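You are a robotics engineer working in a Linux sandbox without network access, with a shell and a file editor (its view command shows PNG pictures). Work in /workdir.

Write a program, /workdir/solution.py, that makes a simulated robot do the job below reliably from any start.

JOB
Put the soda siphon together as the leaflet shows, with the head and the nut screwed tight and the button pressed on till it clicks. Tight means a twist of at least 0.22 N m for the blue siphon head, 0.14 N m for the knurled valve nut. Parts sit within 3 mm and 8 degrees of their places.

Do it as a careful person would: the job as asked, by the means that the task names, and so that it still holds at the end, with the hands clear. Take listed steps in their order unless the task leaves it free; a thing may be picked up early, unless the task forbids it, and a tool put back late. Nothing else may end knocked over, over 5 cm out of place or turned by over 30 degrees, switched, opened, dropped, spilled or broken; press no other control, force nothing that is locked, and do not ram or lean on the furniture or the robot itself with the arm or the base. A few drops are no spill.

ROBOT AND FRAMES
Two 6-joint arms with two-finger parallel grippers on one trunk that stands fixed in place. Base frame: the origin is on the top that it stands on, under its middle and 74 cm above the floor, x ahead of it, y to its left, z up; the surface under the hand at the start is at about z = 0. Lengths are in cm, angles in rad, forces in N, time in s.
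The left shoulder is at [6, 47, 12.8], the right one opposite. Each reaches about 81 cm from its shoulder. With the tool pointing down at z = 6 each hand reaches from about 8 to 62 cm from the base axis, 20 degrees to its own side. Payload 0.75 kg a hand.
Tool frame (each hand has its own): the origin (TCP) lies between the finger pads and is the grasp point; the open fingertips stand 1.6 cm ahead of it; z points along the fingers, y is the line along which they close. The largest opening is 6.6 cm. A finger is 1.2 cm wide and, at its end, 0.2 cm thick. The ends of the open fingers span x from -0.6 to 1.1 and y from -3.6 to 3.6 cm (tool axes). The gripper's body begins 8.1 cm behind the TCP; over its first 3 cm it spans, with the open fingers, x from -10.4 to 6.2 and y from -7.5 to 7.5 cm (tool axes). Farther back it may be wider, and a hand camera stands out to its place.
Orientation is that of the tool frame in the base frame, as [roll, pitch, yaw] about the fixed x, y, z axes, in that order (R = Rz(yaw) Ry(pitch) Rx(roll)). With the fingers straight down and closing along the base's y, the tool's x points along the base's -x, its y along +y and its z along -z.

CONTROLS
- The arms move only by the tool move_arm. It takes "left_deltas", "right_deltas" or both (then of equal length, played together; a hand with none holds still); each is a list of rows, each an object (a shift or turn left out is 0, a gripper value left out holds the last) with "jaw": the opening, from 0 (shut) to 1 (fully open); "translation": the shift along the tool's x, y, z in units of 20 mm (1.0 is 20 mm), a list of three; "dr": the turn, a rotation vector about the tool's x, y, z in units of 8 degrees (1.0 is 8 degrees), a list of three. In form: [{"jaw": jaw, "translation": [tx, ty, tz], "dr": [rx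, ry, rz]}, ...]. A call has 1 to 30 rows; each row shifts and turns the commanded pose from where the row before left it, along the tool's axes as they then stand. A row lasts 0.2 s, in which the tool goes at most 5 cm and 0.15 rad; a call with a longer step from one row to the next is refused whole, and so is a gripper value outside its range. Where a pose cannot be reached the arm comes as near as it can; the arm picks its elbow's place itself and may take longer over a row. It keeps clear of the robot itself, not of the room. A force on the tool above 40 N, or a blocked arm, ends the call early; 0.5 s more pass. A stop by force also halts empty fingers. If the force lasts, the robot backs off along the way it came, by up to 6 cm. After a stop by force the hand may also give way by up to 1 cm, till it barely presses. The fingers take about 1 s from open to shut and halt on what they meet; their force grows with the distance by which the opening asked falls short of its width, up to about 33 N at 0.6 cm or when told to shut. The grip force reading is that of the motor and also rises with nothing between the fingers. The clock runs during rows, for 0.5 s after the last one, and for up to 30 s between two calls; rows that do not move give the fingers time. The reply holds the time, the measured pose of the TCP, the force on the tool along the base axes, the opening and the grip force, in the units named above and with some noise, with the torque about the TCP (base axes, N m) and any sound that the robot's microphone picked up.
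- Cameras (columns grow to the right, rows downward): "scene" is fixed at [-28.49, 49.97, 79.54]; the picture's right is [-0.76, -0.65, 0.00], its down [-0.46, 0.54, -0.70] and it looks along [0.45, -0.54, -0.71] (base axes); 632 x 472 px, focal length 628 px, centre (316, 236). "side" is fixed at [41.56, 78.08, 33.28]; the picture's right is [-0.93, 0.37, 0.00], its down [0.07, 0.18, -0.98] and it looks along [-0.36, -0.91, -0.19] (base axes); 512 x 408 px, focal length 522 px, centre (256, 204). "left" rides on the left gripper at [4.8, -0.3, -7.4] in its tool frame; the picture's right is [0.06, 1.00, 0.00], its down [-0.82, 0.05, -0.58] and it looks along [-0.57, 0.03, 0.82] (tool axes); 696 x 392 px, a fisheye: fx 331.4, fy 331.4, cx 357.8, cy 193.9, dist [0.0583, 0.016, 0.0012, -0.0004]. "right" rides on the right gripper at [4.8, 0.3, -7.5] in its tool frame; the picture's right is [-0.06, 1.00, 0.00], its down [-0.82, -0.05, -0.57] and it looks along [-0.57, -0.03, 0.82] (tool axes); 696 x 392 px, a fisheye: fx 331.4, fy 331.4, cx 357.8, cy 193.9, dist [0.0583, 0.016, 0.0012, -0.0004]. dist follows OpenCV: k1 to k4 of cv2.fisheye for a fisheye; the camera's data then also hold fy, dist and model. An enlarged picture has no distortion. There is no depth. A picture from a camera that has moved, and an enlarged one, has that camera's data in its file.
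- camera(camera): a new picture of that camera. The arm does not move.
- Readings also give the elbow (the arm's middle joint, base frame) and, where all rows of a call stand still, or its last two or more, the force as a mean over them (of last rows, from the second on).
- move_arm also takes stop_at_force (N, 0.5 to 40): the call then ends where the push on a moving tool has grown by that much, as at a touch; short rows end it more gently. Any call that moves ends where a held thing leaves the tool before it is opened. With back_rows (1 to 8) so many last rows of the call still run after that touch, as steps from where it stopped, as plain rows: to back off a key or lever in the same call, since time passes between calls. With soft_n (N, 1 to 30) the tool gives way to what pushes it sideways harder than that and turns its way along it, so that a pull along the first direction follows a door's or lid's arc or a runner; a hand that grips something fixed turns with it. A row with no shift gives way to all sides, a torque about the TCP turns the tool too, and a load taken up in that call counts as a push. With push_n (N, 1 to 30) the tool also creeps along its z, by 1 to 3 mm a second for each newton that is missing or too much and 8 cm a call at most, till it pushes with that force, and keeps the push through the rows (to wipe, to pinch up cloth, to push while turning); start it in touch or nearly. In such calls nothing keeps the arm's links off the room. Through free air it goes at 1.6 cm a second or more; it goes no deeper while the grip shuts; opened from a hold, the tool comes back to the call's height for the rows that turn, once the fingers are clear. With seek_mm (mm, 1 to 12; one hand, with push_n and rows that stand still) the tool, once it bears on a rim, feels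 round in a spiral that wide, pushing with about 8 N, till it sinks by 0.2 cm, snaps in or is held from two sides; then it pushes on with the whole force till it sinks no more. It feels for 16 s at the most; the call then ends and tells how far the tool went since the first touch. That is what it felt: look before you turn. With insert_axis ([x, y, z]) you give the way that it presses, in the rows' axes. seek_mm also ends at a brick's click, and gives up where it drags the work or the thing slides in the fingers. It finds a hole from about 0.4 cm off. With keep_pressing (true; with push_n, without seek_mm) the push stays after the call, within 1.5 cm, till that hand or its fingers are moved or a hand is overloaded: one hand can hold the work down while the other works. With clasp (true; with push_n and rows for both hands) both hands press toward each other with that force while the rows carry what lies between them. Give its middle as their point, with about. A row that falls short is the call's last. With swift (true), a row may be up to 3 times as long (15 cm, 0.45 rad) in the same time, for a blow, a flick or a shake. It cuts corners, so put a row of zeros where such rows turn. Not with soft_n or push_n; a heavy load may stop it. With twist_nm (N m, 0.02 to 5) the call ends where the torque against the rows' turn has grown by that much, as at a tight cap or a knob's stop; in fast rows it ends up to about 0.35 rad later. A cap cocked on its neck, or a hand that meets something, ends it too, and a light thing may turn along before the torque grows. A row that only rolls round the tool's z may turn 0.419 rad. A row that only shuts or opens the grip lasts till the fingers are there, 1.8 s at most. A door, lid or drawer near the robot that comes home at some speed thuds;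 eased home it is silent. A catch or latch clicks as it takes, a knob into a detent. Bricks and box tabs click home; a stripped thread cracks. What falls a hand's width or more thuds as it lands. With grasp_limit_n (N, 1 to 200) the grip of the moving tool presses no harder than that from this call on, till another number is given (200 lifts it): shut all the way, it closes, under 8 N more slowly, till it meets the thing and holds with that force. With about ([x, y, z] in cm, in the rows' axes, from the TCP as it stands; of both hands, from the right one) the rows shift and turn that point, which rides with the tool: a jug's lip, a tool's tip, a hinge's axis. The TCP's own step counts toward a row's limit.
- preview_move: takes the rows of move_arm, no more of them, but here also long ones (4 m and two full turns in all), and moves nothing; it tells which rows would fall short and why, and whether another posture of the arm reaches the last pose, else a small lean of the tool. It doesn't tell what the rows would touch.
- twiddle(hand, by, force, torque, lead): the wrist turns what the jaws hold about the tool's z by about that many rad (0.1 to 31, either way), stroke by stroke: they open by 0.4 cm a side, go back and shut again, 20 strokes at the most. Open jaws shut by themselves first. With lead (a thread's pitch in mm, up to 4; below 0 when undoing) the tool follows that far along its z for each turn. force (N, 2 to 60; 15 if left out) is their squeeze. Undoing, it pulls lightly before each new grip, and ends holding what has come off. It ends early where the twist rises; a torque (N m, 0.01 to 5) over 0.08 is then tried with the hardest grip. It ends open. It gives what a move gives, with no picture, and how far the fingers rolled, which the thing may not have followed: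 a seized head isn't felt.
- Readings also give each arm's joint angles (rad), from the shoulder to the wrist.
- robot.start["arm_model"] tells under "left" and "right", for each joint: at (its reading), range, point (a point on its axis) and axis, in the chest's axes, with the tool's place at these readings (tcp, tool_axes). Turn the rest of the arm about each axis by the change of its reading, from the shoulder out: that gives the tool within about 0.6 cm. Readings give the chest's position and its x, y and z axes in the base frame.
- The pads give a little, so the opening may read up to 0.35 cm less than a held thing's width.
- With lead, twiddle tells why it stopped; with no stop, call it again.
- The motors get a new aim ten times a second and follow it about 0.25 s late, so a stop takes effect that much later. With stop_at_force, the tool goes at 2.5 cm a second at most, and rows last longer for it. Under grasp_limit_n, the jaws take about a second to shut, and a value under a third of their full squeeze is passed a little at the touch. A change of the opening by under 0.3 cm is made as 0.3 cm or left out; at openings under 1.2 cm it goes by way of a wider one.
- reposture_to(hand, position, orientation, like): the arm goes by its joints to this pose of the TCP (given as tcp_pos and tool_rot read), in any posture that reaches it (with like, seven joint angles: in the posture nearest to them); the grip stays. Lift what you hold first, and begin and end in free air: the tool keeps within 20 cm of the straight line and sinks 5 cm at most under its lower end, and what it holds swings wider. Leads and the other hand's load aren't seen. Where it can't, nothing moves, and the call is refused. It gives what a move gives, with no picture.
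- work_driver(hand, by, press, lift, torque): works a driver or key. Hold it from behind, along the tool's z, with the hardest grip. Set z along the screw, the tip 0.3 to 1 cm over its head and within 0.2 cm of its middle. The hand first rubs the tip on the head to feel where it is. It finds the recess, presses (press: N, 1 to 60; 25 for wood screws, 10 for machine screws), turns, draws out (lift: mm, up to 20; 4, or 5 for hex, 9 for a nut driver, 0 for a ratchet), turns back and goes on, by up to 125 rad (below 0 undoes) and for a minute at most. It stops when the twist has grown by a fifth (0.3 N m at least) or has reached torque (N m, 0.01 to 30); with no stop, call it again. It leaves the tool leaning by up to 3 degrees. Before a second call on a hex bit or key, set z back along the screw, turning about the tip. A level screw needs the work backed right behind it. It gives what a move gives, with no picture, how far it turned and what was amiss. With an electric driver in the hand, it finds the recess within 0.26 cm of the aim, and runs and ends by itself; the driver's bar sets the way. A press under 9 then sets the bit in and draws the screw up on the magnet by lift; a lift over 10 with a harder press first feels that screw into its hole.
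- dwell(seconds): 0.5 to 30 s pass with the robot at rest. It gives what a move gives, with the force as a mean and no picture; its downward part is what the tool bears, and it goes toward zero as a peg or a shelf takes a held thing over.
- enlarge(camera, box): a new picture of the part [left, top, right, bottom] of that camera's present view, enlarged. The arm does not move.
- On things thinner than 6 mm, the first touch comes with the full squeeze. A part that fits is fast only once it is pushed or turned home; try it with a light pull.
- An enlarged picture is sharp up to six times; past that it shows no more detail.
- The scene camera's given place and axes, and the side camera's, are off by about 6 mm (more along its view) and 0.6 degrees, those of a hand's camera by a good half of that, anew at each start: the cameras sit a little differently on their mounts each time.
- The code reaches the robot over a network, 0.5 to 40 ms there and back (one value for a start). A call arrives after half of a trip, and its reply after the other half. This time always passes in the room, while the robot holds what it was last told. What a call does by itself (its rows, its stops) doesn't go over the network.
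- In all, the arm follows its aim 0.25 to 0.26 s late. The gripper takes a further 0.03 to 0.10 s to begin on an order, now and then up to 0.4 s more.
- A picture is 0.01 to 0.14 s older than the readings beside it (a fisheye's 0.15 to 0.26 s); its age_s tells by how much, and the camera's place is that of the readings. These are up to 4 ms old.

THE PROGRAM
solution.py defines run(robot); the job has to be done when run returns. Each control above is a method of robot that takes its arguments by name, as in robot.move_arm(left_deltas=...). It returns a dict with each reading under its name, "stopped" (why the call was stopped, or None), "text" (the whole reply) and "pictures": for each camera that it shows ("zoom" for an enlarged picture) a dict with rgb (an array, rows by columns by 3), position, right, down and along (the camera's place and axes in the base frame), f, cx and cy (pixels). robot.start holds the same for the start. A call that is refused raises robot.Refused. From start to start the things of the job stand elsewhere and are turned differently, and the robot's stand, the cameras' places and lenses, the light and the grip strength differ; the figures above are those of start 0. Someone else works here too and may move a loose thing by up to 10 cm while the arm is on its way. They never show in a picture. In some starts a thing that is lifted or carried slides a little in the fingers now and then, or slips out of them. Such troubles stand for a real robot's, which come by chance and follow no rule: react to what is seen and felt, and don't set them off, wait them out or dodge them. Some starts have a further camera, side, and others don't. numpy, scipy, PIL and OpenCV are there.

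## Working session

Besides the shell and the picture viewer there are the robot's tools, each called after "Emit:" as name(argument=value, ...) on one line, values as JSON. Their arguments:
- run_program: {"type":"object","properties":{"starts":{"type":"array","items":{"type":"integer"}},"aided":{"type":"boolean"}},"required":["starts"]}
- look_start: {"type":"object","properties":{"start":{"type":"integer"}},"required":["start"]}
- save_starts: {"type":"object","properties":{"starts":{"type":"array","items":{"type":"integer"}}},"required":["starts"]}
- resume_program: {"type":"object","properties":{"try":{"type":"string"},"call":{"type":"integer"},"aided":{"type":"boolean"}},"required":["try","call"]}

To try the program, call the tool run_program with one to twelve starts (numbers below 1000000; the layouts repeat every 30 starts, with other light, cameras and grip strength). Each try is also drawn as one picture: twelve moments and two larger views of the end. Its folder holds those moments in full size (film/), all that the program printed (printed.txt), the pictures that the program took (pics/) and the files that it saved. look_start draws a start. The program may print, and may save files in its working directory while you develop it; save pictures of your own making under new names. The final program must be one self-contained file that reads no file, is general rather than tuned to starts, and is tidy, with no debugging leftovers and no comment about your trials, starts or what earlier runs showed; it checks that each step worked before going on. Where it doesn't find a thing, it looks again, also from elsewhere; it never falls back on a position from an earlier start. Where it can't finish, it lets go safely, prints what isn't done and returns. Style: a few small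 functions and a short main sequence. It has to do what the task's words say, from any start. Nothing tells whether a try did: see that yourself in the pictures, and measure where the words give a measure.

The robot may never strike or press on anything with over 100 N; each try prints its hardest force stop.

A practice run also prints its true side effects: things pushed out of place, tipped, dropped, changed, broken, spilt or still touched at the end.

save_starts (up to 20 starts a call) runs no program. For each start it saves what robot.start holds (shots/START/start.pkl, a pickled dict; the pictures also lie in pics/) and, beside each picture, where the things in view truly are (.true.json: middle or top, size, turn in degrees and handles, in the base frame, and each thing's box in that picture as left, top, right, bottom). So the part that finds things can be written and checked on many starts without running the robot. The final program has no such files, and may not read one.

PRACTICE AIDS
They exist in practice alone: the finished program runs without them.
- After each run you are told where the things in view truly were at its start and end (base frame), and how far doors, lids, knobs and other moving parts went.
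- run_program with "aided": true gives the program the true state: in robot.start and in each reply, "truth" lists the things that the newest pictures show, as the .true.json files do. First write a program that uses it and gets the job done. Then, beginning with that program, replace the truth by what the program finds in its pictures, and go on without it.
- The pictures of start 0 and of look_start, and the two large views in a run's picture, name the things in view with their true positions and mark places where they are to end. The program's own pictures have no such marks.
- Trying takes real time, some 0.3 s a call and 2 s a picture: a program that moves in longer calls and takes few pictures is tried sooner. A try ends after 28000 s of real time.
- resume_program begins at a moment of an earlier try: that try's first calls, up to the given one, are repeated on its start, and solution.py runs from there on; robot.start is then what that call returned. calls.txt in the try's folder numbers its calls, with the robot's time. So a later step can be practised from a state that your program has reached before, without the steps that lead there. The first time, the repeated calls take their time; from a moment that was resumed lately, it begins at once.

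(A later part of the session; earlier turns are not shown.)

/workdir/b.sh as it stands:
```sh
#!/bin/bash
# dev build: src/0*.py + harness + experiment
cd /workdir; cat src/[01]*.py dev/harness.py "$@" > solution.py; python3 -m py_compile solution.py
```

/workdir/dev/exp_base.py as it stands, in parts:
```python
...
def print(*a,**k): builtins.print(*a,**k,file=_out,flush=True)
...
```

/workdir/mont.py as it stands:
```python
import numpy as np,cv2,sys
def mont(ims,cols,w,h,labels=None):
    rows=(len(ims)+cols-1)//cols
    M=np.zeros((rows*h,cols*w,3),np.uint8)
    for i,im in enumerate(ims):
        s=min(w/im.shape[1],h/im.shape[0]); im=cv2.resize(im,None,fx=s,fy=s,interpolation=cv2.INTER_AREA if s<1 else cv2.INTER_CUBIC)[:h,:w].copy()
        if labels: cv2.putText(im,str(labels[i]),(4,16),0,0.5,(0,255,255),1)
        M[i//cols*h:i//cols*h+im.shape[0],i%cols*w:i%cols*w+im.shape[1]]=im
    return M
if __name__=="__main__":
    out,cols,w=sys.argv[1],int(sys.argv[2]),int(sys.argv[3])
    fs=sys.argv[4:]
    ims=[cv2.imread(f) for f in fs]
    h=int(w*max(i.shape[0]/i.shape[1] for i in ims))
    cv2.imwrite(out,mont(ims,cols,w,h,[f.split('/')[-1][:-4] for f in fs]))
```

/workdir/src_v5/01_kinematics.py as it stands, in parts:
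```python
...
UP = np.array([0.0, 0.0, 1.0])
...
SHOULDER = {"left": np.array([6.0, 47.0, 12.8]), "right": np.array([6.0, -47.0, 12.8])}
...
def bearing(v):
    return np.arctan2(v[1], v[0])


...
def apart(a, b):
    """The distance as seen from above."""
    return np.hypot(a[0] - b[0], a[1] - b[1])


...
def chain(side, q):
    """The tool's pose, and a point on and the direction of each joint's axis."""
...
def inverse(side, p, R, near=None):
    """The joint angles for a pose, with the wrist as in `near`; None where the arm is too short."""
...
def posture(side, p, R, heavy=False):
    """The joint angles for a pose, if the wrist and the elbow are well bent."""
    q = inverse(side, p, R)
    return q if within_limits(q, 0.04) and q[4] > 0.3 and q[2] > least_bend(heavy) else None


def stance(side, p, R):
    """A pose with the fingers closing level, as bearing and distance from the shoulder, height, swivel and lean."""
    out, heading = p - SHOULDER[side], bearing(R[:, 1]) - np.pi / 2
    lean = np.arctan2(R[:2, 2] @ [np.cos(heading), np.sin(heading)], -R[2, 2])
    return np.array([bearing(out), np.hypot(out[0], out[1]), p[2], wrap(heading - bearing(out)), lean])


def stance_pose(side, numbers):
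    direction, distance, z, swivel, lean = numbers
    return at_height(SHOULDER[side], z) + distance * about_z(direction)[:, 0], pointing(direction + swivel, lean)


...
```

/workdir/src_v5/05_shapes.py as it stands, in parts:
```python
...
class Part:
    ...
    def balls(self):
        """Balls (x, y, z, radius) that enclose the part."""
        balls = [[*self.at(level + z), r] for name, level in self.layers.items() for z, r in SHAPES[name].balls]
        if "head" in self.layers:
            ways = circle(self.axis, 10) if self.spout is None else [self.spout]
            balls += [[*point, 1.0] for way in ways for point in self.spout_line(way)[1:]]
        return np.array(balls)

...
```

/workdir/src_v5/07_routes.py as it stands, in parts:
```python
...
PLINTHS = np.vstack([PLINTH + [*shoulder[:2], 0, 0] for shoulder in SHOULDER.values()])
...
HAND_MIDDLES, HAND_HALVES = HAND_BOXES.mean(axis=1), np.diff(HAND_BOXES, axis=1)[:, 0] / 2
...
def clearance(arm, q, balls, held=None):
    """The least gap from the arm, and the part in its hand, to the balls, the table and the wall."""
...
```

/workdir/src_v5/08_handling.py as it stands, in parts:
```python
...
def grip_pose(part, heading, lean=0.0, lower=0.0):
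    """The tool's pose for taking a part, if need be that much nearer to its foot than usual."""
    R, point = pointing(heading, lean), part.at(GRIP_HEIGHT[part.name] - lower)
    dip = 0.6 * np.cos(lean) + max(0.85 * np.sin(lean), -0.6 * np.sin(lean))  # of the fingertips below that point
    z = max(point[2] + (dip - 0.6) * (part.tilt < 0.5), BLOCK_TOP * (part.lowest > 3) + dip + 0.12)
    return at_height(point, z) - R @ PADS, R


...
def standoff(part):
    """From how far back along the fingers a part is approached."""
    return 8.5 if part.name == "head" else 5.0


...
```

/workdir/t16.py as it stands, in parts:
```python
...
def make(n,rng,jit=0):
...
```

```bash
cd /workdir; cat t16.py; cat P.sh; cat > t40.py <<'EOF'
__name__='x'
import re
exec(open('t16.py').read())
b=make(26,np.random.default_rng(0)); arm=[a for a in b.arms if a.side=='right'][0]; arm.wall=99
for line in open('runs/047_start116/out.txt'):
    m=re.match(r'.*PROBE (\S+) (\S+) (\S+) (\S+) \| .*?\(row (\d+): (.*?); short by (\S+)',line)
    if not m: continue
    bb,z,sw,le=map(float,m.groups()[:4]); row=int(m.group(5)); why=m.group(6); short=float(m.group(7))
    r=23-0.5*(row-1)+short
    q=inverse('right',*stance_pose('right',[bb,r,z,sw,le]))
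    def cl(balls):
        p, R, joints, _ = chain(arm.side, q)
        local = (balls[:, :3] - p) @ R
        g = np.linalg.norm(np.maximum(np.abs(local[:, None] - HAND_MIDDLES) - HAND_HALVES, 0), axis=-1)-balls[:,3:4]
        i=np.unravel_index(g.argmin(),g.shape)
        return round(g.min(),2), int(i[1]), balls[i[0],2]
    print(sw,le,'r %.1f'%r,why[:30], None if q is None else cl(PLINTHS))
EOF
python3 t40.py
```

```text
# offline planning test on layouts from truth, with noise and random moves
exec(open('off.py').read())
def log(*a): pass
def layout(n):
    d={}
    for f in glob.glob(f'/workdir/shots/{n}/pics/*.true.json'):
        for t in json.load(open(f))['things']: d[t['name'].split()[-1]]=t
    return d
def make(n,rng,jit=0):
    d=layout(n); b=Bench.__new__(Bench); b.arms=[FakeArm('left'),FakeArm('right')]; b.parts={}; b.slack=0; b.rise=0; b.misses=[]
    for a in b.arms: a.goal=a.read=PARK
    C={k:np.array(d[k]['centre'],float) for k in LOOKS}
    tube,pin=C['tube'],C['pin']
    fx=[MAST,PLINTHS,block_balls(tube,pin)]
    if n not in(2,5,13,18,22):
        x0,y0=(d['leaflet']['centre'][0]-9.65,d['leaflet']['centre'][1]) if 'leaflet' in d else (max(c[0] for c in C.values())+6,0)
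        fx.append(np.array([[x0+k,y,min(1.4*(k+1),28)-1.5,1.2] for k in range(19) for y in np.arange(y0-21,y0+21.1,2)]))
    b.fixtures=np.vstack(fx)
    for k in LOOKS: b.parts[k]=Part(k,at_height(C[k]+rng.normal(0,.15,3),IN_BLOCK.get(k,0)))
    ax=about_z(np.radians(d['head']['yaw']-92))@about_y(1.83)@UP
    sp=unit(np.cross(UP,ax))
    b.parts['head']=Part('head',at_height(C['head']-3.2*ax-1.75*sp,3.1),ax,spout=sp)
    for _ in range(jit):
        k=rng.choice(['bottle','seal','head','nut','button']); P0=b.parts[k]
        for _ in range(100):
            Q=P0.moved(np.eye(3),about_z(rng.uniform(0,6.3))[:,0]*rng.uniform(5,10))
            if k=='head': T=about_z(rng.uniform(0,6.3)); Q=Q.moved(T,Q.middle-T@Q.middle)
            o=b.balls(without=k); q=Q.balls()
            if (np.linalg.norm(o[:,None,:3]-q[None,:,:3],axis=-1)-o[:,None,3]-q[None,:,3]).min()>1 and -6<Q.p[0]<36 and abs(Q.p[1])<39: b.parts[k]=Q; break
    b.main,b.helper=sorted(b.arms, key=lambda arm: apart(SHOULDER[arm.side], tube)); b.main.wall=np.inf; b.helper.wall=57+32.2-abs(tube[1])
    return b
S=[]
def route0(arm,p,*a):
    if route(arm,p,*a) is None: raise Trouble(f'no way to {p}')
def find(b,name):
    if not viewpoint(b,name,focus(b.parts[name])[0],11,0): raise Trouble('NOVIEW '+name)
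    return b.parts[name]
def pick(b,arm,name,heading,lean,lower=0):
    part=b.parts[name]; gp=grip_pose(part,heading,lean,lower); arm.goal=PARK
    route0(arm,gp[0]-standoff(part)*gp[1][:,2],gp[1],b.balls(),14)
    g=clearance(arm,posture(arm.side,*gp),b.balls(without=name))
    arm.held=lifted(part,*gp); del b.parts[name]; arm.goal=inverse(arm.side,gp[0]+lift(part),gp[1])
    S.append(f"{name[:4]}:{'M' if arm is b.main else 'H'}{lean:.1f}"+(f"!{g:.1f}" if g<.8 else ''))
def put(b,arm,p,R):
    route0(arm,p+lift(arm.held.moved(R,p)),R,b.balls(),10); part=b.parts[arm.held.name]=settled(arm.held.moved(R,p+RNG.normal(0,.2,3)*[1,1,0])); arm.held=None
    S[-1]+=f">({part.p[0]:.0f},{part.p[1]:.0f}){'L' if part.lying else ''}"
if __name__=='__main__':
  jit=int(sys.argv[1])
  for n in map(int,sys.argv[2:]):
    RNG=np.random.default_rng(n+100*jit); b=make(n%30,RNG,jit); S.clear(); t0=time.time()
    try:
        bring(b,'bottle')
        for name in list(SEATS)[1:]:
            fetch(b,name); S[-1]=S[-1][S[-1].index('!'):]+name if '!' in S[-1] else ''
            h=fitting_heading(b); route0(b.main,*sighting_pose(b.main.held,b.parts['bottle'],h),b.balls(),10)
            b.main.held=None; b.parts['bottle'].layers[name]=SEATS[name]
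    except Trouble as e: S.append('FAIL '+str(e))
    print(n,' '.join(s for s in S if s),'| %.0fs'%(time.time()-t0),flush=True)
#!/bin/bash
# offline planning on two cores: P.sh jit first last
cd /workdir; m=$(( ($2+$3)/2 ))
OMP_NUM_THREADS=1 timeout 560 python3 t16.py $1 $(seq $2 $m) > v/p0.txt 2>&1 &
OMP_NUM_THREADS=1 timeout 560 python3 t16.py $1 $(seq $((m+1)) $3) > v/p1.txt 2>&1; wait; cat v/p0.txt v/p1.txt | cut -c1-230
-1.57 0.0 r 16.5 the arm would meet the robot's (np.float64(-1.23), 3, np.float64(6.5))
-1.57 0.35 r 16.5 the arm would meet the robot's (np.float64(-1.21), 3, np.float64(6.5))
-1.57 -0.35 r 16.4 the arm would meet the robot's (np.float64(-1.29), 3, np.float64(6.5))
-1.57 0.7 r 17.4 the arm would meet the robot's (np.float64(-0.31), 3, np.float64(6.5))
-1.57 -0.7 r 17.4 the arm would meet the robot's (np.float64(-0.21), 3, np.float64(6.5))
-1.57 0.92 r 17.6 the arm would meet the robot's (np.float64(-0.07), 3, np.float64(6.5))
1.57 0.0 r 16.5 the arm would meet the robot's (np.float64(-1.23), 3, np.float64(6.5))
1.57 0.35 r 16.4 the arm would meet the robot's (np.float64(-1.29), 3, np.float64(6.5))
1.57 -0.35 r 16.5 the arm would meet the robot's (np.float64(-1.2), 3, np.float64(6.5))
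1.57 0.7 r 17.4 the arm would meet the robot's (np.float64(-0.21), 3, np.float64(6.5))
1.57 -0.7 r 17.5 the arm would meet the robot's (np.float64(-0.2), 3, np.float64(6.5))
1.57 0.92 r 17.4 the arm would meet the robot's (np.float64(-0.1), 4, np.float64(6.5))
-1.2 0.0 r 16.7 the arm would meet the robot's (np.float64(-1.31), 3, np.float64(6.5))
-1.2 0.35 r 17.6 the arm would meet the robot's (np.float64(-0.99), 3, np.float64(6.5))
-1.2 -0.35 r 15.9 the arm would meet the robot's (np.float64(-1.0), 2, np.float64(6.5))
-1.2 0.7 r 19.9 the arm would meet the robot's (np.float64(-0.3), 5, np.float64(6.5))
-1.2 -0.7 r 15.5 the arm would meet the robot's (np.float64(-0.73), 3, np.float64(6.5))
-1.2 0.92 r 20.2 the arm would meet the robot's (np.float64(-0.03), 5, np.float64(6.5))
1.2 0.0 r 16.5 the arm would meet the robot's (np.float64(-1.31), 3, np.float64(6.5))
1.2 0.35 r 17.5 the arm would meet the robot's (np.float64(-1.14), 3, np.float64(6.5))
1.2 -0.35 r 16.3 the arm would meet the robot's (np.float64(-0.76), 3, np.float64(6.5))
1.2 0.7 r 19.7 the arm would meet the robot's (np.float64(-0.32), 4, np.float64(6.5))
1.2 -0.7 r 15.8 the arm would meet the robot's (np.float64(-0.71), 2, np.float64(6.5))
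1.2 0.92 r 20.2 the arm would meet the robot's (np.float64(0.01), 5, np.float64(6.5))
-2.0 0.0 r 16.5 the arm would meet the robot's (np.float64(-0.98), 3, np.float64(6.5))
-2.0 0.35 r 16.0 the arm would meet the robot's (np.float64(-0.86), 3, np.float64(6.5))
-2.0 -0.35 r 17.4 the arm would meet the robot's (np.float64(-1.43), 3, np.float64(6.5))
-2.0 0.7 r 15.3 the arm would meet the robot's (np.float64(-0.77), 2, np.float64(6.5))
-2.0 -0.7 r 19.8 the arm would meet the robot's (np.float64(-0.62), 5, np.float64(6.5))
-2.0 0.92 r 15.0 the arm would meet the robot's (np.float64(-0.53), 2, np.float64(6.5))
2.0 0.0 r 16.4 the arm would meet the robot's (np.float64(-1.54), 3, np.float64(6.5))
2.0 0.35 r 15.8 the arm would meet the robot's (np.float64(-0.78), 3, np.float64(6.5))
2.0 -0.35 r 17.6 the arm would meet the robot's (np.float64(-0.82), 3, np.float64(6.5))
2.0 0.7 r 15.2 the arm would meet the robot's (np.float64(-0.72), 2, np.float64(6.5))
2.0 -0.7 r 20.2 the arm would meet the robot's (np.float64(-0.47), 5, np.float64(6.5))
2.0 0.92 r 14.9 the arm would meet the robot's (np.float64(-0.78), 0, np.float64(2.0))
0.0 0.0 r 13.2 the arm would meet the robot's (np.float64(-0.6), 3, np.float64(6.5))
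0.0 0.35 r 18.7 the arm would meet the robot's (np.float64(-0.86), 7, np.float64(6.5))
0.0 -0.35 r 11.5 the arm would meet the robot's (np.float64(-1.45), 0, np.float64(2.0))
0.0 0.7 r 20.4 the arm would meet the robot's (np.float64(-1.76), 7, np.float64(6.5))
0.0 -0.7 r 11.6 the arm would meet the robot's (np.float64(-1.44), 0, np.float64(2.0))
0.0 0.92 r 25.4 the arm can't take that pose f (np.float64(-1.57), 6, np.float64(11.0))
2.9 0.0 r 14.1 the arm would meet the robot's (np.float64(-4.38), 9, np.float64(11.0))
2.9 0.35 r 12.3 the arm would meet the robot's (np.float64(-1.12), 8, np.float64(11.0))
2.9 -0.35 r 23.3 the arm would meet the robot's (np.float64(-0.91), 9, np.float64(11.0))
2.9 0.7 r 12.1 the arm would meet the robot's (np.float64(-1.1), 0, np.float64(2.0))
2.9 -0.7 r 24.9 the arm would meet the robot's (np.float64(-2.1), 8, np.float64(6.5))
2.9 0.92 r 15.6 joint 6 at its end (1 is at th (np.float64(2.18), 0, np.float64(2.0))
```

```bash
cd /workdir; ls runs | grep -E "043|start116"; cat runs/043_start116/printed.txt; ls runs/043_start116
```

```text
043_start113
043_start114
043_start115
043_start116
043_start117
043_start118
043_start119
043_start120
043_start121
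043_start122
043_start123
043_start124
047_start116
neither arm has room to move the head
neither arm has room to move the head
neither arm has room to move the head
neither arm has room to move the head
neither arm has room to move the head
neither arm has room to move the head
neither arm has room to move the head
neither arm has room to move the head
Not done: head, pin, nut, button
calls.txt
film
film.png
pics
printed.txt
solution.py
```

```bash
cd /workdir; ls runs/043_start116/pics | tail -30; cat > t41.py <<'EOF'
__name__='x'
exec(open('t16.py').read())
for n in (26,):
    b=make(n,np.random.default_rng(0)); part=b.parts['head']
    print({k:v.p.round(1) for k,v in b.parts.items()}, b.main.side)
    for arm in b.arms:
      print(n,arm.side,part.p,part.axis,'r',apart(part.p,SHOULDER[arm.side]))
      for lean in (0,0.35,0.65,0.72,0.92,-0.35,-0.65,-0.72):
        for turn_ in (0,np.pi):
            h=bearing(part.axis)+turn_; p,R=grip_pose(part,h,lean); s=''
            for sh in (0, 3 * UP,-standoff(part) * R[:, 2]):
                q=inverse(arm.side,p+sh,R); ok=posture(arm.side,p+sh,R) is not None
                oth=np.vstack([o.balls() for k,o in b.parts.items() if k!='head'])
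                w=arm.wall; arm.wall=99
                s+=f" | {'ok' if ok else 'NO'} pl {clearance(arm,q,PLINTHS):.1f} oth {clearance(arm,q,oth):.1f}"; arm.wall=w; s+=f" wall {clearance(arm,q,oth[:0]):.1f}"
            st=stance(arm.side,p,R)
            print('  ',lean,'r %.1f sw %.1f'%(st[1],st[3]),s)
EOF
python3 t41.py; python3 mont.py v/m.png 2 700 shots/26/pics/000_scene.png runs/043_start116/film/$(ls runs/043_start116/film | tail -1)
```

```text
241_zoom.json
241_zoom.png
244_right.json
244_right.png
245_zoom.json
245_zoom.png
249_right.json
249_right.png
250_zoom.json
250_zoom.png
253_right.json
253_right.png
254_zoom.json
254_zoom.png
257_right.json
257_right.png
258_zoom.json
258_zoom.png
262_right.json
262_right.png
263_zoom.json
263_zoom.png
266_right.json
266_right.png
267_zoom.json
267_zoom.png
270_right.json
270_right.png
271_zoom.json
271_zoom.png
{'head': array([ 12.1, -31.2,   3.1]), 'bottle': array([ 7.3, 24.5,  0. ]), 'tube': array([21.2, 22.3,  0.4]), 'button': array([  8.3, -13.4,   0. ]), 'seal': array([22.8,  3.9,  0. ]), 'pin': array([20.9, 15.7,  4. ]), 'nut': array([11.8,  8.6,  0. ])} left
26 left [ 12.11 -31.17   3.1 ] [-0.96  0.07 -0.26] r 78.40826724342257
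   0 r 78.2 sw -1.7  | NO pl -inf oth -inf wall -inf | NO pl -inf oth -inf wall -inf | NO pl -inf oth -inf wall -inf
   0 r 78.2 sw 1.4  | NO pl -inf oth -inf wall -inf | NO pl -inf oth -inf wall -inf | NO pl -inf oth -inf wall -inf
   0.35 r 78.3 sw -1.7  | NO pl -inf oth -inf wall -inf | NO pl -inf oth -inf wall -inf | NO pl -inf oth -inf wall -inf
   0.35 r 78.2 sw 1.4  | NO pl -inf oth -inf wall -inf | NO pl -inf oth -inf wall -inf | NO pl -inf oth -inf wall -inf
   0.65 r 78.3 sw -1.7  | NO pl -inf oth -inf wall -inf | NO pl -inf oth -inf wall -inf | NO pl -inf oth -inf wall -inf
   0.65 r 78.1 sw 1.4  | NO pl -inf oth -inf wall -inf | NO pl -inf oth -inf wall -inf | NO pl -inf oth -inf wall -inf
   0.72 r 78.3 sw -1.7  | NO pl -inf oth -inf wall -inf | NO pl -inf oth -inf wall -inf | NO pl -inf oth -inf wall -inf
   0.72 r 78.1 sw 1.4  | NO pl -inf oth -inf wall -inf | NO pl -inf oth -inf wall -inf | NO pl -inf oth -inf wall -inf
   0.92 r 78.3 sw -1.7  | NO pl -inf oth -inf wall -inf | NO pl -inf oth -inf wall -inf | NO pl -inf oth -inf wall -inf
   0.92 r 78.1 sw 1.4  | NO pl -inf oth -inf wall -inf | NO pl -inf oth -inf wall -inf | NO pl -inf oth -inf wall -inf
   -0.35 r 78.2 sw -1.7  | NO pl -inf oth -inf wall -inf | NO pl -inf oth -inf wall -inf | NO pl -inf oth -inf wall -inf
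   -0.35 r 78.3 sw 1.4  | NO pl -inf oth -inf wall -inf | NO pl -inf oth -inf wall -inf | NO pl -inf oth -inf wall -inf
   -0.65 r 78.1 sw -1.7  | NO pl -inf oth -inf wall -inf | NO pl -inf oth -inf wall -inf | NO pl -inf oth -inf wall -inf
   -0.65 r 78.3 sw 1.4  | NO pl -inf oth -inf wall -inf | NO pl -inf oth -inf wall -inf | NO pl -inf oth -inf wall -inf
   -0.72 r 78.1 sw -1.7  | NO pl -inf oth -inf wall -inf | NO pl -inf oth -inf wall -inf | NO pl -inf oth -inf wall -inf
   -0.72 r 78.3 sw 1.4  | NO pl -inf oth -inf wall -inf | NO pl -inf oth -inf wall -inf | NO pl -inf oth -inf wall -inf
26 right [ 12.11 -31.17   3.1 ] [-0.96  0.07 -0.26] r 16.96736081175464
   0 r 16.6 sw 1.8  | ok pl -0.7 oth 7.8 wall 7.6 | ok pl 0.2 oth 9.0 wall 5.2 | ok pl 3.2 oth 9.0 wall 2.4
   0 r 16.6 sw -1.3  | ok pl -0.7 oth 7.8 wall 7.6 | ok pl 0.1 oth 9.0 wall 5.2 | ok pl 3.1 oth 9.0 wall 2.4
   0.35 r 16.7 sw 1.8  | ok pl -0.3 oth 6.6 wall 6.6 | ok pl 0.4 oth 9.0 wall 9.0 | ok pl 3.6 oth 9.0 wall 9.0
   0.35 r 16.6 sw -1.4  | ok pl -1.6 oth 6.6 wall 6.6 | ok pl 0.1 oth 9.0 wall 5.8 | ok pl 2.3 oth 9.0 wall 4.1
   0.65 r 16.8 sw 1.8  | ok pl 0.1 oth 4.6 wall 4.6 | ok pl 0.6 oth 7.6 wall 7.6 | ok pl 4.0 oth 9.0 wall 9.0
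   0.65 r 16.5 sw -1.4  | ok pl -1.8 oth 4.6 wall 4.6 | ok pl -0.6 oth 7.6 wall 7.6 | ok pl 1.6 oth 9.0 wall 9.0
   0.72 r 16.8 sw 1.8  | ok pl 0.1 oth 3.9 wall 3.9 | ok pl 0.7 oth 6.9 wall 6.9 | ok pl 4.1 oth 9.0 wall 9.0
   0.72 r 16.5 sw -1.4  | ok pl -2.0 oth 3.9 wall 3.9 | ok pl -0.8 oth 6.9 wall 6.9 | ok pl 1.4 oth 9.0 wall 9.0
   0.92 r 16.8 sw 1.8  | ok pl 0.3 oth 2.0 wall 2.0 | ok pl 0.9 oth 5.0 wall 5.0 | ok pl 4.3 oth 7.2 wall 7.2
   0.92 r 16.5 sw -1.4  | ok pl -2.0 oth 2.0 wall 2.0 | ok pl -0.9 oth 5.0 wall 5.0 | ok pl 1.1 oth 7.2 wall 7.2
   -0.35 r 16.6 sw 1.8  | ok pl -1.6 oth 6.7 wall 6.7 | ok pl 0.1 oth 9.0 wall 5.8 | ok pl 2.5 oth 9.0 wall 4.1
   -0.35 r 16.7 sw -1.3  | ok pl -0.5 oth 6.7 wall 6.7 | ok pl 0.3 oth 9.0 wall 9.0 | ok pl 3.6 oth 9.0 wall 9.0
   -0.65 r 16.5 sw 1.8  | ok pl -1.8 oth 3.7 wall 3.7 | ok pl -0.5 oth 6.7 wall 6.7 | ok pl 1.6 oth 9.0 wall 9.0
   -0.65 r 16.8 sw -1.3  | ok pl 0.1 oth 3.7 wall 3.7 | ok pl 0.6 oth 6.7 wall 6.7 | ok pl 3.9 oth 9.0 wall 9.0
   -0.72 r 16.5 sw 1.8  | ok pl -2.0 oth 2.7 wall 2.7 | ok pl -0.6 oth 5.7 wall 5.7 | ok pl 1.5 oth 9.0 wall 9.0
   -0.72 r 16.8 sw -1.3  | ok pl 0.1 oth 2.7 wall 2.7 | ok pl 0.6 oth 5.7 wall 5.7 | ok pl 4.1 oth 9.0 wall 9.0
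```

View /workdir/v/m.png

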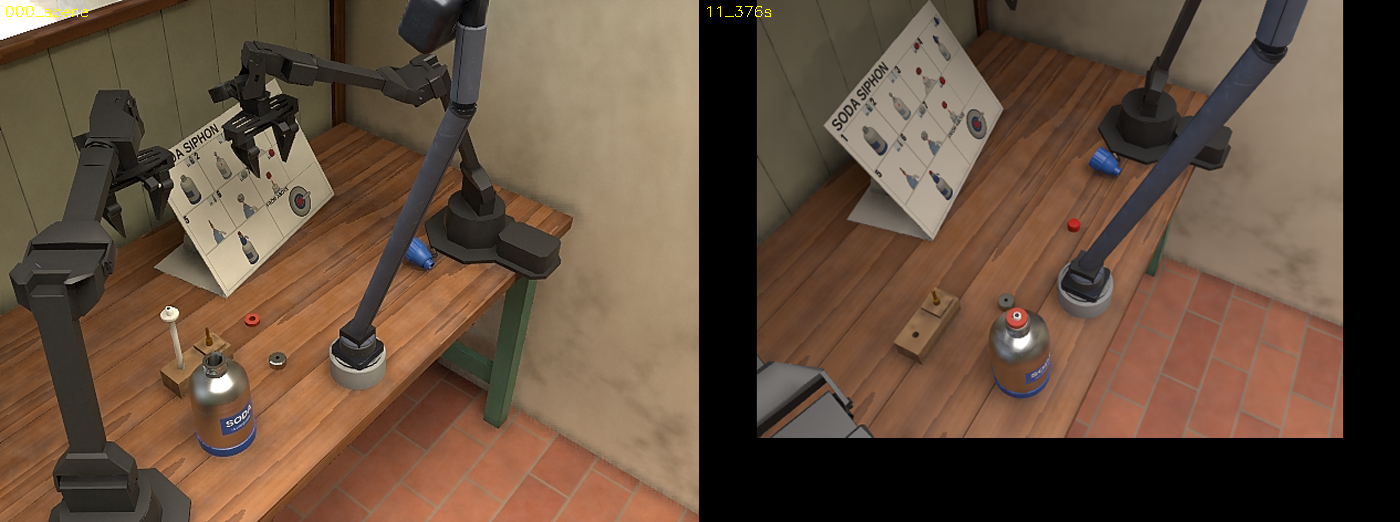

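```bash
cd /workdir; python3 mont.py v/m2.png 2 700 runs/043_start116/pics/270_right.png runs/043_start116/pics/271_zoom.png; cat dev/full.py; cat dev/common.py | head -80; cat src/09*.py
```

```text
def experiment(robot): job(robot)
import base64, zlib
def T(name): return np.array(P.truth[name]['centre'],float)
def terr(part):
    t=P.truth.get(part.name)
    if t is None: return ''
    c=np.array(t['centre'],float)
    return 'terr %s tilt %s'%(part.at(part.shape.height/2)-c,t['tilt'])
def checkpoint(bench,tag):
    st=dict(parts={k:(p.name,p.p,p.axis,p.layers,p.spout) for k,p in bench.parts.items()},fixtures=np.float32(bench.fixtures),main=bench.arms.index(bench.main),
      arms=[dict(offsets=a.offsets,mount=a.mount,way=a.way,load=a.load,wall=a.wall,goal=a.goal,aim=a.aim,wood=a.wood,wood_blue=a.wood_blue,unhidden=np.uint8(a.unhidden),
         source=None if a.source is None else ((a.source[0].name,a.source[0].p,a.source[0].axis,a.source[0].layers,a.source[0].spout),a.source[1]),held=None if a.held is None else (a.held.name,a.held.p,a.held.axis,a.held.layers,a.held.spout)) for a in bench.arms],extra={k:v for k,v in bench.__dict__.items() if k not in('arms','main','helper','fixtures','parts')})
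    n=P.n+globals().get('N0',0)
    open(f'ck_{tag}.txt','w').write(f'N0={n}\nCK='+repr(base64.b64encode(zlib.compress(pickle.dumps(st))).decode())+'\n')
    log('CHECKPOINT',tag,'call',n,'t',P.t)
def restore(robot):
    st=pickle.loads(zlib.decompress(base64.b64decode(CK)))
    b=Bench(robot)
    b.parts={k:Part(*v) for k,v in st['parts'].items()}; b.fixtures=np.float64(st['fixtures']); b.main=b.arms[st['main']]; b.helper=b.other(b.main); b.__dict__.update(st['extra'])
    for a,d in zip(b.arms,st['arms']):
        a.wood_blue=75; a.__dict__.update(d); a.unhidden=np.float32(a.unhidden); a.held=None if d['held'] is None else Part(*d['held']); a.source=d.get('source') and (Part(*d['source'][0]),d['source'][1]); a.look()
    return b
# ---------------------------------------------------------------- fitting the parts onto the bottle

SIGHT_OFFSETS = {"tube": (0.0, 1.5), "head": (2.9, 3.0), "pin": (1.8, 2.5)}  # how far short of and above the stack
LEANING_OFFSETS = {"tube": (-7.0, 1.5), "pin": (3.5, 2.0)}  # the same for a part that was picked up lying
ENTERED = {"tube": 1.85, "seal": 18.5, "head": 17.2, "pin": 20.55, "nut": 22.25, "button": 24.8}  # once lower than this
RESTS = dict(SEATS, seal=18.5, head=16.9, nut=21.87, button=24.0)  # before a part is screwed or pressed home
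THREADS = {"head": (0.3, 0.22), "nut": (0.15, 0.14)}  # pitch, and twist in N m
TAMPING = {"tube": (16.4, 1.8, (8, 16)), "seal": (0.9, 1.8, (20, 25)), "head": (6.6, 1.6, (6,)),
           "nut": (1.7, 1.4, (6,)), "button": (1.65, 0.8, (14, 20, 25, 29))}  # height of the face, opening, forces
TIPS = np.array([0.2, 0.0, 1.6])


def carrying_pose(held, point, heading):
    """The tool's pose that has the part in it upright, with the middle of its underside at a point."""
    R = pointing(heading, upright_lean(held))
    return point - R @ held.p, R


def measure_stack(bench, blockers):
    """Notes where the top of the stack is, as the main hand sees it from close by."""
    stack = bench.parts["bottle"]
    seen = refit(bench.main.zoom(*focus(stack)), stack, blockers)
    log("stack", P.n, seen.p, seen.p - stack.p, round(seen.quality, 2), terr(seen), [(k, round(v, 2), P.truth[k]["foot_top_z"][0], P.truth[k]["tilt"]) for k, v in list(stack.layers.items())[-1:]], P.truth["bottle"]["yaw"])
    if seen.quality < 0.3:
        find(bench, "bottle")
        raise Trouble("the bottle has been moved")
    stack.p = at_height(seen.p, bench.rise)


def leaning(held):
    return abs(upright_lean(held)) > 0.35


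def sighting_pose(held, stack, heading):
    """Near the top of the stack, to one side so that the part and the fingers don't hide it from the camera."""
    short, above = (LEANING_OFFSETS if leaning(held) else SIGHT_OFFSETS).get(held.name, (2.8, 3.0))
    return carrying_pose(held, stack.top + above * UP - short * pointing(heading)[:, 0], heading)


def fitting_heading(bench):
    """The heading in which the main hand sets its part on; a screw part starts with the wrist wound back."""
    arm, stack, held = bench.main, bench.parts["bottle"], bench.main.held
    for swivel in (2.7, 2.4, 2.1, 1.8, 1.5) * (held.name in THREADS) + (0.4, 0.9, -0.9, 1.4, -1.4, 1.9, -1.9, 2.4, -2.4):
        heading = bearing(stack.p - SHOULDER[arm.side]) + swivel
        poses = [carrying_pose(held, point, heading) for point in (stack.top + UP, stack.at(SEATS[held.name]))]
        if all(clearance(arm, posture(arm.side, *pose), bench.balls(without="bottle")) > 0.5
               for pose in (sighting_pose(held, stack, heading), *poses)):
            return heading
    raise Trouble(f"the main arm can't hold the {held.name} over the bottle")


def measure_held(arm):
    """Notes how the part lies in the hand; it may have slid there."""
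    (p, R), part, fingers = arm.pose, arm.carried, Fingers(arm)
    view = arm.zoom(part.middle, 3 + part.height * 0.7 + part.shape.radius)
    if part.name == "seal":
        fingers.opening = 2 * part.shape.radius - 0.15
        view.unsquash(p, R[:, 1], arm.opening / fingers.opening)
    swing = 0.04 if part.name in IN_BLOCK else 0.015
    steady, slid = (fit(view, part, loose(shift, tilt, R), [fingers], p + R @ PADS)
                    for shift, tilt in (([0.2, 0.08, 0.12], [0.015, swing, 0]), ([0.4, 0.08, 0.5], [0.03, 0.2, 0])))
    part = slid if slid.quality > max(steady.quality + 0.12, 0.52) else steady
    log("held", part.name, P.n, in_hand(part, p, R).p, in_hand(part, p, R).axis, "was", arm.held.p, arm.held.axis, round(steady.quality, 2), round(slid.quality, 2), terr(part))
    if part.quality < 0.4:
        raise Trouble(f"the {part.name} is not to be seen in the hand")
    arm.held = in_hand(part, p, R)


def sight(bench, heading):
    """Brings the part in the main hand near the top of the stack, and measures both from that one standpoint."""
    arm = bench.main
    bench.travel(arm, *sighting_pose(arm.held, bench.parts["bottle"], heading), speed=10)
    measure_held(arm)
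    measure_stack(bench, [Fingers(arm), arm.carried])


def carried_level(bench):
    """How high over the bottle's foot the main hand has its part."""
    return bench.main.carried.p[2] - bench.rise


def twist(arm, angle, push):
    """Turns the part in the hand clockwise about its axis, along its thread, while pushing on it with this force."""
    (p, R), path = forward(arm.side, arm.goal), [arm.goal]
    p = at_height(p, arm.pose[0][2])
    pivot = p + R @ (arm.held.p * [1, 0, 1])
    pitch = THREADS[arm.held.name][0] if arm.held.name in THREADS else 0.0
    for a in np.linspace(0, angle, int(angle / 0.14) + 2)[1:]:
        T = about_z(-a)
        path.append(inverse(arm.side, pivot + T @ (p - pivot) - pitch * a / (2 * np.pi) * UP, T @ R, path[-1]))
    arm.bear_down(push, path[1:])
    log(f"[{P.n}] twist {angle:.2f} {arm.carried.p} j5 {arm.q[5]:.2f} tilt {np.degrees(np.arccos(-arm.pose[1][2, 2])):.1f} push {push} F {arm.reply[arm.side + '_force']} M {arm.torque:.2f} lag {10.4 * HANDED[arm.side] * (arm.goal[5] - arm.q[5]):.2f} o {arm.opening}")


def lower(bench, point, heading):
    """Lowers the part in the main hand from over a point, with a twist where it catches; tells whether it went in."""
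    arm, name = bench.main, bench.main.held.name
    push, twists, twisting_push = (6, 5, 12) if name == "seal" else (8, 2, 7)

    def bears(level):
        return arm.press(push, carrying_pose(arm.held, at_height(point, level), heading)[0][2])

    arm.line(*carrying_pose(arm.held, point + 0.6 * UP, heading), speed=4)
    arm.settle(0.06, 4)
    show(arm, "above")
    if name == "tube" and not bears(point[2] - 1.0):
        arm.line(*carrying_pose(arm.held, at_height(point, SEATS[name] + 1.0), heading), speed=5)
    for angle in [0.4] * (0 if leaning(arm.held) else twists) + [0]:
        if not bears(SEATS[name] - 0.8):
            raise Trouble(f"the {name} finds nothing under it")
        log("bears at %.2f" % arm.carried.p[2], P.truth[name]["foot_top_z"], P.truth[name]["tilt"], T(name) - T("bottle"))
        if carried_level(bench) < ENTERED[name]:
            return True
        if angle:
            twist(arm, angle, twisting_push)
    return False


def mate(bench):
    """Sets the part in the main hand into or onto the stack, and tries a little to the side if it catches. The seal
    is not lifted again: it clings to the tube and would pull that out."""
    arm, stack, name = bench.main, bench.parts["bottle"], bench.main.held.name
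    heading, ways = fitting_heading(bench), circle(UP, 8)
    for offset in (0 * UP, *0.15 * ways[[0, 4, 2, 6]], *0.27 * ways[[1, 5, 3, 7]]):
        sight(bench, heading)
        point = stack.top + offset
        if name == "seal":
            stack.layers[name] = RESTS[name]
        if lower(bench, point, heading) or name == "seal":
            stack.layers[name] = carried_level(bench) if name == "seal" else RESTS[name]
            if name in THREADS:
                stroke(bench, name, [])
            return unhand(bench)
        arm.ease_off()
    raise Trouble(f"the {name} does not go on")


def unhand(bench):
    """Lets go of the part on the stack, and notes where that has left the stack and the spout."""
    arm, stack = bench.main, bench.parts["bottle"]
    stack.p = at_height(arm.carried.p, bench.rise)
    if arm.held.name == "head":
        bench.spout = unit(arm.carried.spout * [1, 1, 0])
    let_go(arm, stack.height + 4 - arm.pose[0][2])


def note_missing(bench, name):
    """Notes that a part is not on the stack after all, so that it is looked for."""
    stack = bench.parts["bottle"]
    bench.parts[name] = Part(name, at_height(stack.p, 0))
    del stack.layers[name]


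def check_seal(bench):
    """Makes sure that the seal lies straight on the tube. A cocked one is taken off, to be set on anew."""
    arm, stack = bench.main, bench.parts["bottle"]
    view, under = arm.zoom(*focus(stack)), Part("tube", stack.at(SEATS["tube"]))
    guesses = [Part("seal", stack.at(stack.layers["seal"]))]
    guesses += [Part("seal", stack.at(RESTS["seal"]) + 0.1 * way, UP + 0.6 * way) for way in circle(UP, 8)]
    seal = max((fit(view, guess, loose(0.25, [0.15, 0.15, 0]), [Fingers(arm), under]) for guess in guesses),
               key=lambda part: part.quality)
    log("check seal", P.n, round(seal.quality, 2), round(np.degrees(seal.tilt)), seal.p - stack.p, P.truth["seal"]["foot_top_z"], P.truth["seal"]["tilt"])
    if seal.quality < 0.75 and not confirmed(view, seal, 0.3):
        note_missing(bench, "seal")
        raise Trouble("the seal has come off")
    if seal.tilt > 0.25:
        outward = (seal.p - SHOULDER[arm.side]) * [1, 1, 0]
        p, R = grip_pose(seal, bearing(seal.axis * np.sign(seal.axis @ outward)))
        bench.travel(arm, p + standoff(seal) * UP, R)
        grip(arm, seal, p, R)
        del stack.layers["seal"]
        raise Trouble("the seal is cocked")


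def look_down(bench, heading):
    """Brings the empty main hand over the stack, and measures where the stack stands."""
    arm, stack = bench.main, bench.parts["bottle"]
    name = list(stack.layers)[-1]
    top = Part(name, stack.at(stack.layers[name]))
    p, R = grip_pose(top, heading)
    bench.travel(arm, at_height(p, max(p[2] + 5, stack.height + 3)), R)
    measure_stack(bench, [Fingers(arm)])
    if name == "seal":
        check_seal(bench)


def stroke(bench, name, twists):
    """Screws the part in the main hand on as far as the wrist turns; tells whether it is tight. Near the end, an
    ever firmer push keeps the bottle from turning along. `twists` gathers the readings of all strokes."""
    arm, layers, (pitch, tight) = bench.main, bench.parts["bottle"].layers, THREADS[name]
    arm.ease_off()
    while (room := 2.85 - HANDED[arm.side] * arm.goal[5]) > 0.1 and carried_level(bench) > layers[name] - 0.55:
        drag = np.median([0.08] + [reading for reading in twists if reading < 0.15])
        hard = sum(reading > drag + 0.1 for reading in twists)
        free = layers[name] - SEATS[name] > 0.5 * pitch
        angle = min(room, 1.25 if free else 0.2 if twists and twists[-1] > drag + 0.1 else 0.4)
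        twist(arm, angle, 8 if free else min(3 + 50 * tight + 1.5 * hard, 21))
        layers[name] = max(layers[name] - pitch * angle / (2 * np.pi), SEATS[name])
        twists.append(arm.torque)
        if arm.torque - drag > tight + 0.07 and not free:
            return True
    return False


def tighten(bench, name):
    """Grips a screw part anew and turns it, till it is tight."""
    arm, stack, twists = bench.main, bench.parts["bottle"], []
    for _ in range(8):
        headings = bearing(stack.p - SHOULDER[arm.side]) + np.arange(2.75, 0, -0.1)
        heading = next(h for h in headings if name != "head" or abs(pointing(h)[:, 1] @ bench.spout) < 0.45)
        look_down(bench, heading)
        part = Part(name, stack.at(stack.layers[name]), spout=bench.spout if name == "head" else None)
        grip(arm, part, *grip_pose(part, heading))
        tight = stroke(bench, name, twists)
        unhand(bench)
        if tight:
            stack.layers[name] = SEATS[name]
            return
    raise Trouble(f"the {name} does not get tight")


def tamp(bench, name):
    """Presses on the top part with the fingertips, and checks by their height, and the button's click, that it is
    home. The height at which they feel it is the reference for the next part."""
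    arm, stack, (face, width, forces) = bench.main, bench.parts["bottle"], TAMPING[name]
    heading, tolerance = bearing(stack.p - SHOULDER[arm.side]) + 0.4, 0.45 if name == "tube" else 0.25
    look_down(bench, heading)
    R, level = pointing(heading), stack.at(SEATS[name] + face)[2] + TIPS[2]
    arm.line(stack.at(stack.layers[name] + face + 1.4) - R @ TIPS, R, width=width)
    arm.settle(0.08, 3)
    touches = arm.press(7, level - 0.6)
    for force in forces:
        if touches:
            arm.shove(force)
        proud = arm.pose[0][2] - level
        home = abs(proud) < tolerance and (name != "button" or "snap" in arm.heard)
        log("tamp", name, "miss %.2f" % proud, P.truth[name]["foot_top_z"], P.truth[name]["tilt"], T(name) - T("bottle"), "rise %.2f" % bench.rise)
        if home:
            break
    arm.ease_off()
    arm.line(arm.pose[0] + 3.5 * UP)
    arm.jaws(OPEN)
    if proud < -0.5 and name not in THREADS:
        note_missing(bench, name)
    if not home:
        raise Trouble(f"the {name} is not home")
    stack.layers[name] = SEATS[name]
    bench.rise += proud * (1.0 if name == "tube" else 0.5)
    if name == "seal":
        look_down(bench, heading)


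def install(bench, name):
    """Does a step of the leaflet. The first is to stand the bottle within easy reach."""
    if name == "bottle":
        if not bench.parts["head"].quality:
            find(bench, "head")
        bring(bench, name)
    if name not in bench.parts["bottle"].layers:
        if bench.main.held is None:
            fetch(bench, name)
        checkpoint(bench, name + "_held")
        bench.main.heard = ""
        mate(bench)
        checkpoint(bench, name + "_on")
    if name in THREADS:
        tighten(bench, name)
    if name in TAMPING:
        tamp(bench, name)


def free(bench, arm):
    """Empties a hand: notes where a part was lost, leaves one on the stack, or puts it back."""
    stack = bench.parts.get("bottle")
    if arm.held is not None and arm.jaws(0) < 0.25:
        lost, arm.held = arm.carried, None
        if stack is not None and apart(lost.p, stack.p) < 0.4 and lost.p[2] < stack.height + 1:
            stack.layers.setdefault(lost.name, RESTS[lost.name])
        else:
            bench.parts[lost.name] = settled(lost)
    if arm.held is None:
        if arm.opening < OPEN - 0.3:
            let_go(arm, 0.0)
    elif stack is not None and arm.held.name in stack.layers:
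        unhand(bench)
    else:
        put_back(bench, arm)


def recover(bench):
    """Frees the hands after a mishap; a part from the block is kept while it can still be fitted."""
    for arm in bench.arms:
        keep = arm is bench.main and arm.held is not None and arm.held.name in IN_BLOCK and arm.opening > 0.25
        if not keep or not within_reach(bench, bench.parts["bottle"]):
            free(bench, arm)
    stack = bench.parts["bottle"]
    if "head" not in stack.layers and not within_reach(bench, stack):
        bring(bench, "bottle")


def persist(bench, name):
    """Fits a part, and tries again after a mishap; tells whether that worked."""
    for attempt in range(8):
        try:
            if attempt:
                recover(bench)
            checkpoint(bench, name + str(attempt))
            install(bench, name)
            return True
        except Trouble as trouble:
            print(trouble)
            log("TROUBLE", P.n, trouble, {k: (v["centre"], v["tilt"]) for k, v in P.truth.items()})
    return False
```

View /workdir/v/m2.png

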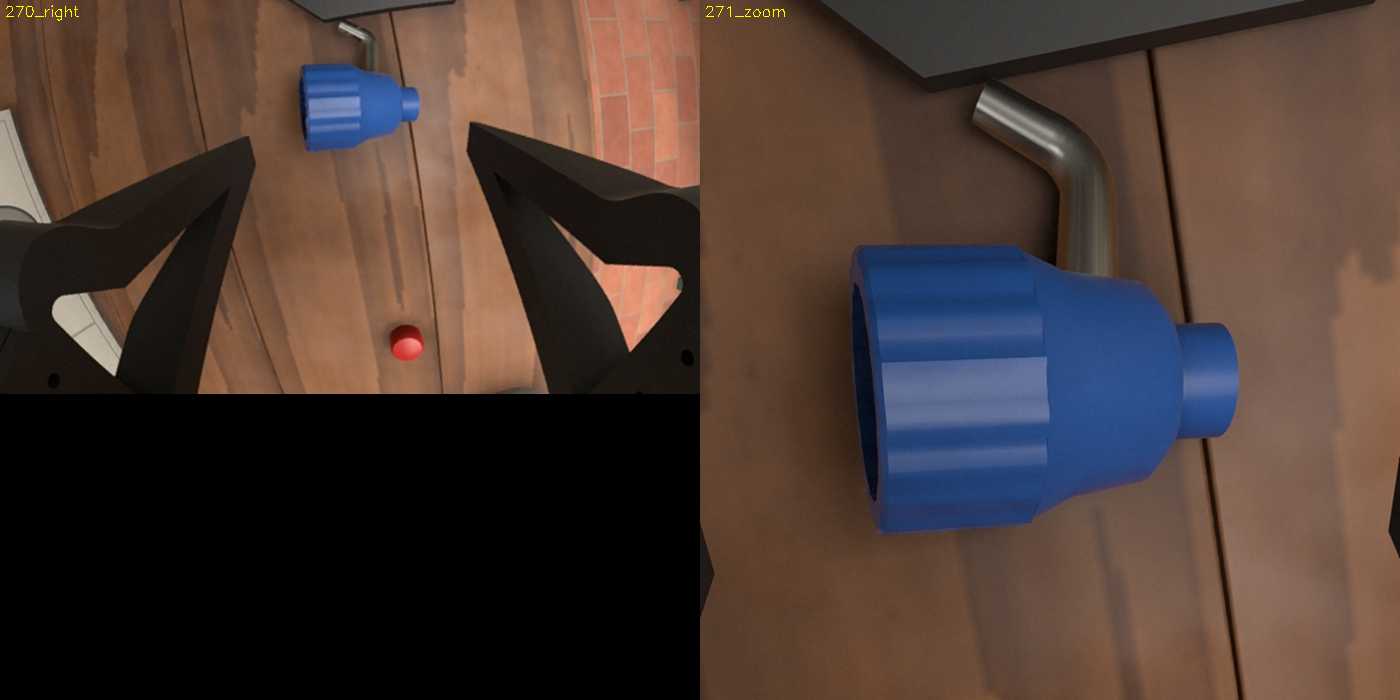

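```bash
cd /workdir; ./b.sh dev/common.py dev/full.py
```

```text
(no output)
```

Emit:
run_program(starts=[116], aided=true)

```text
start 116: the program ran to its end; ended at 378 s after 234 calls; force stops 0; side effects: none; picture: runs/048_start116/film.png
truly, at the start (base frame, cm): steel siphon bottle middle [7.3, 24.6, 8.8], turned -90.0 degrees; dip tube middle [21.0, 22.2, 9.2], turned -90.0 degrees; red neck seal middle [23.1, 3.9, 0.5], turned -39.0 degrees; brass valve pin middle [21.0, 15.8, 6.4], turned -90.0 degrees; blue siphon head middle [8.9, -32.7, 1.6], turned -92.0 degrees; knurled valve nut middle [11.7, 8.4, 0.9], turned -72.0 degrees; red thumb button middle [8.5, -13.3, 0.8], turned 82.0 degrees; leaflet middle [45.1, -16.2, 13.3], turned -79.0 degrees
truly, at the end (base frame, cm): steel siphon bottle middle [3.1, 18.2, 8.8], turned -100.0 degrees; dip tube middle [3.1, 18.1, 10.3], turned -114.0 degrees; red neck seal middle [3.1, 18.1, 18.4], turned -72.0 degrees; brass valve pin middle [21.0, 15.8, 6.4], turned -90.0 degrees; blue siphon head middle [8.9, -32.7, 1.6], turned -92.0 degrees; knurled valve nut middle [11.7, 8.4, 0.9], turned -72.0 degrees; red thumb button middle [8.5, -13.3, 0.8], turned 82.0 degrees; leaflet middle [45.1, -16.2, 13.3], turned -79.0 degrees
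neither arm has room to move the head
neither arm has room to move the head
neither arm has room to move the head
neither arm has room to move the head
neither arm has room to move the head
neither arm has room to move the head
neither arm has room to move the head
neither arm has room to move the head
Not done: head, pin, nut, button
```

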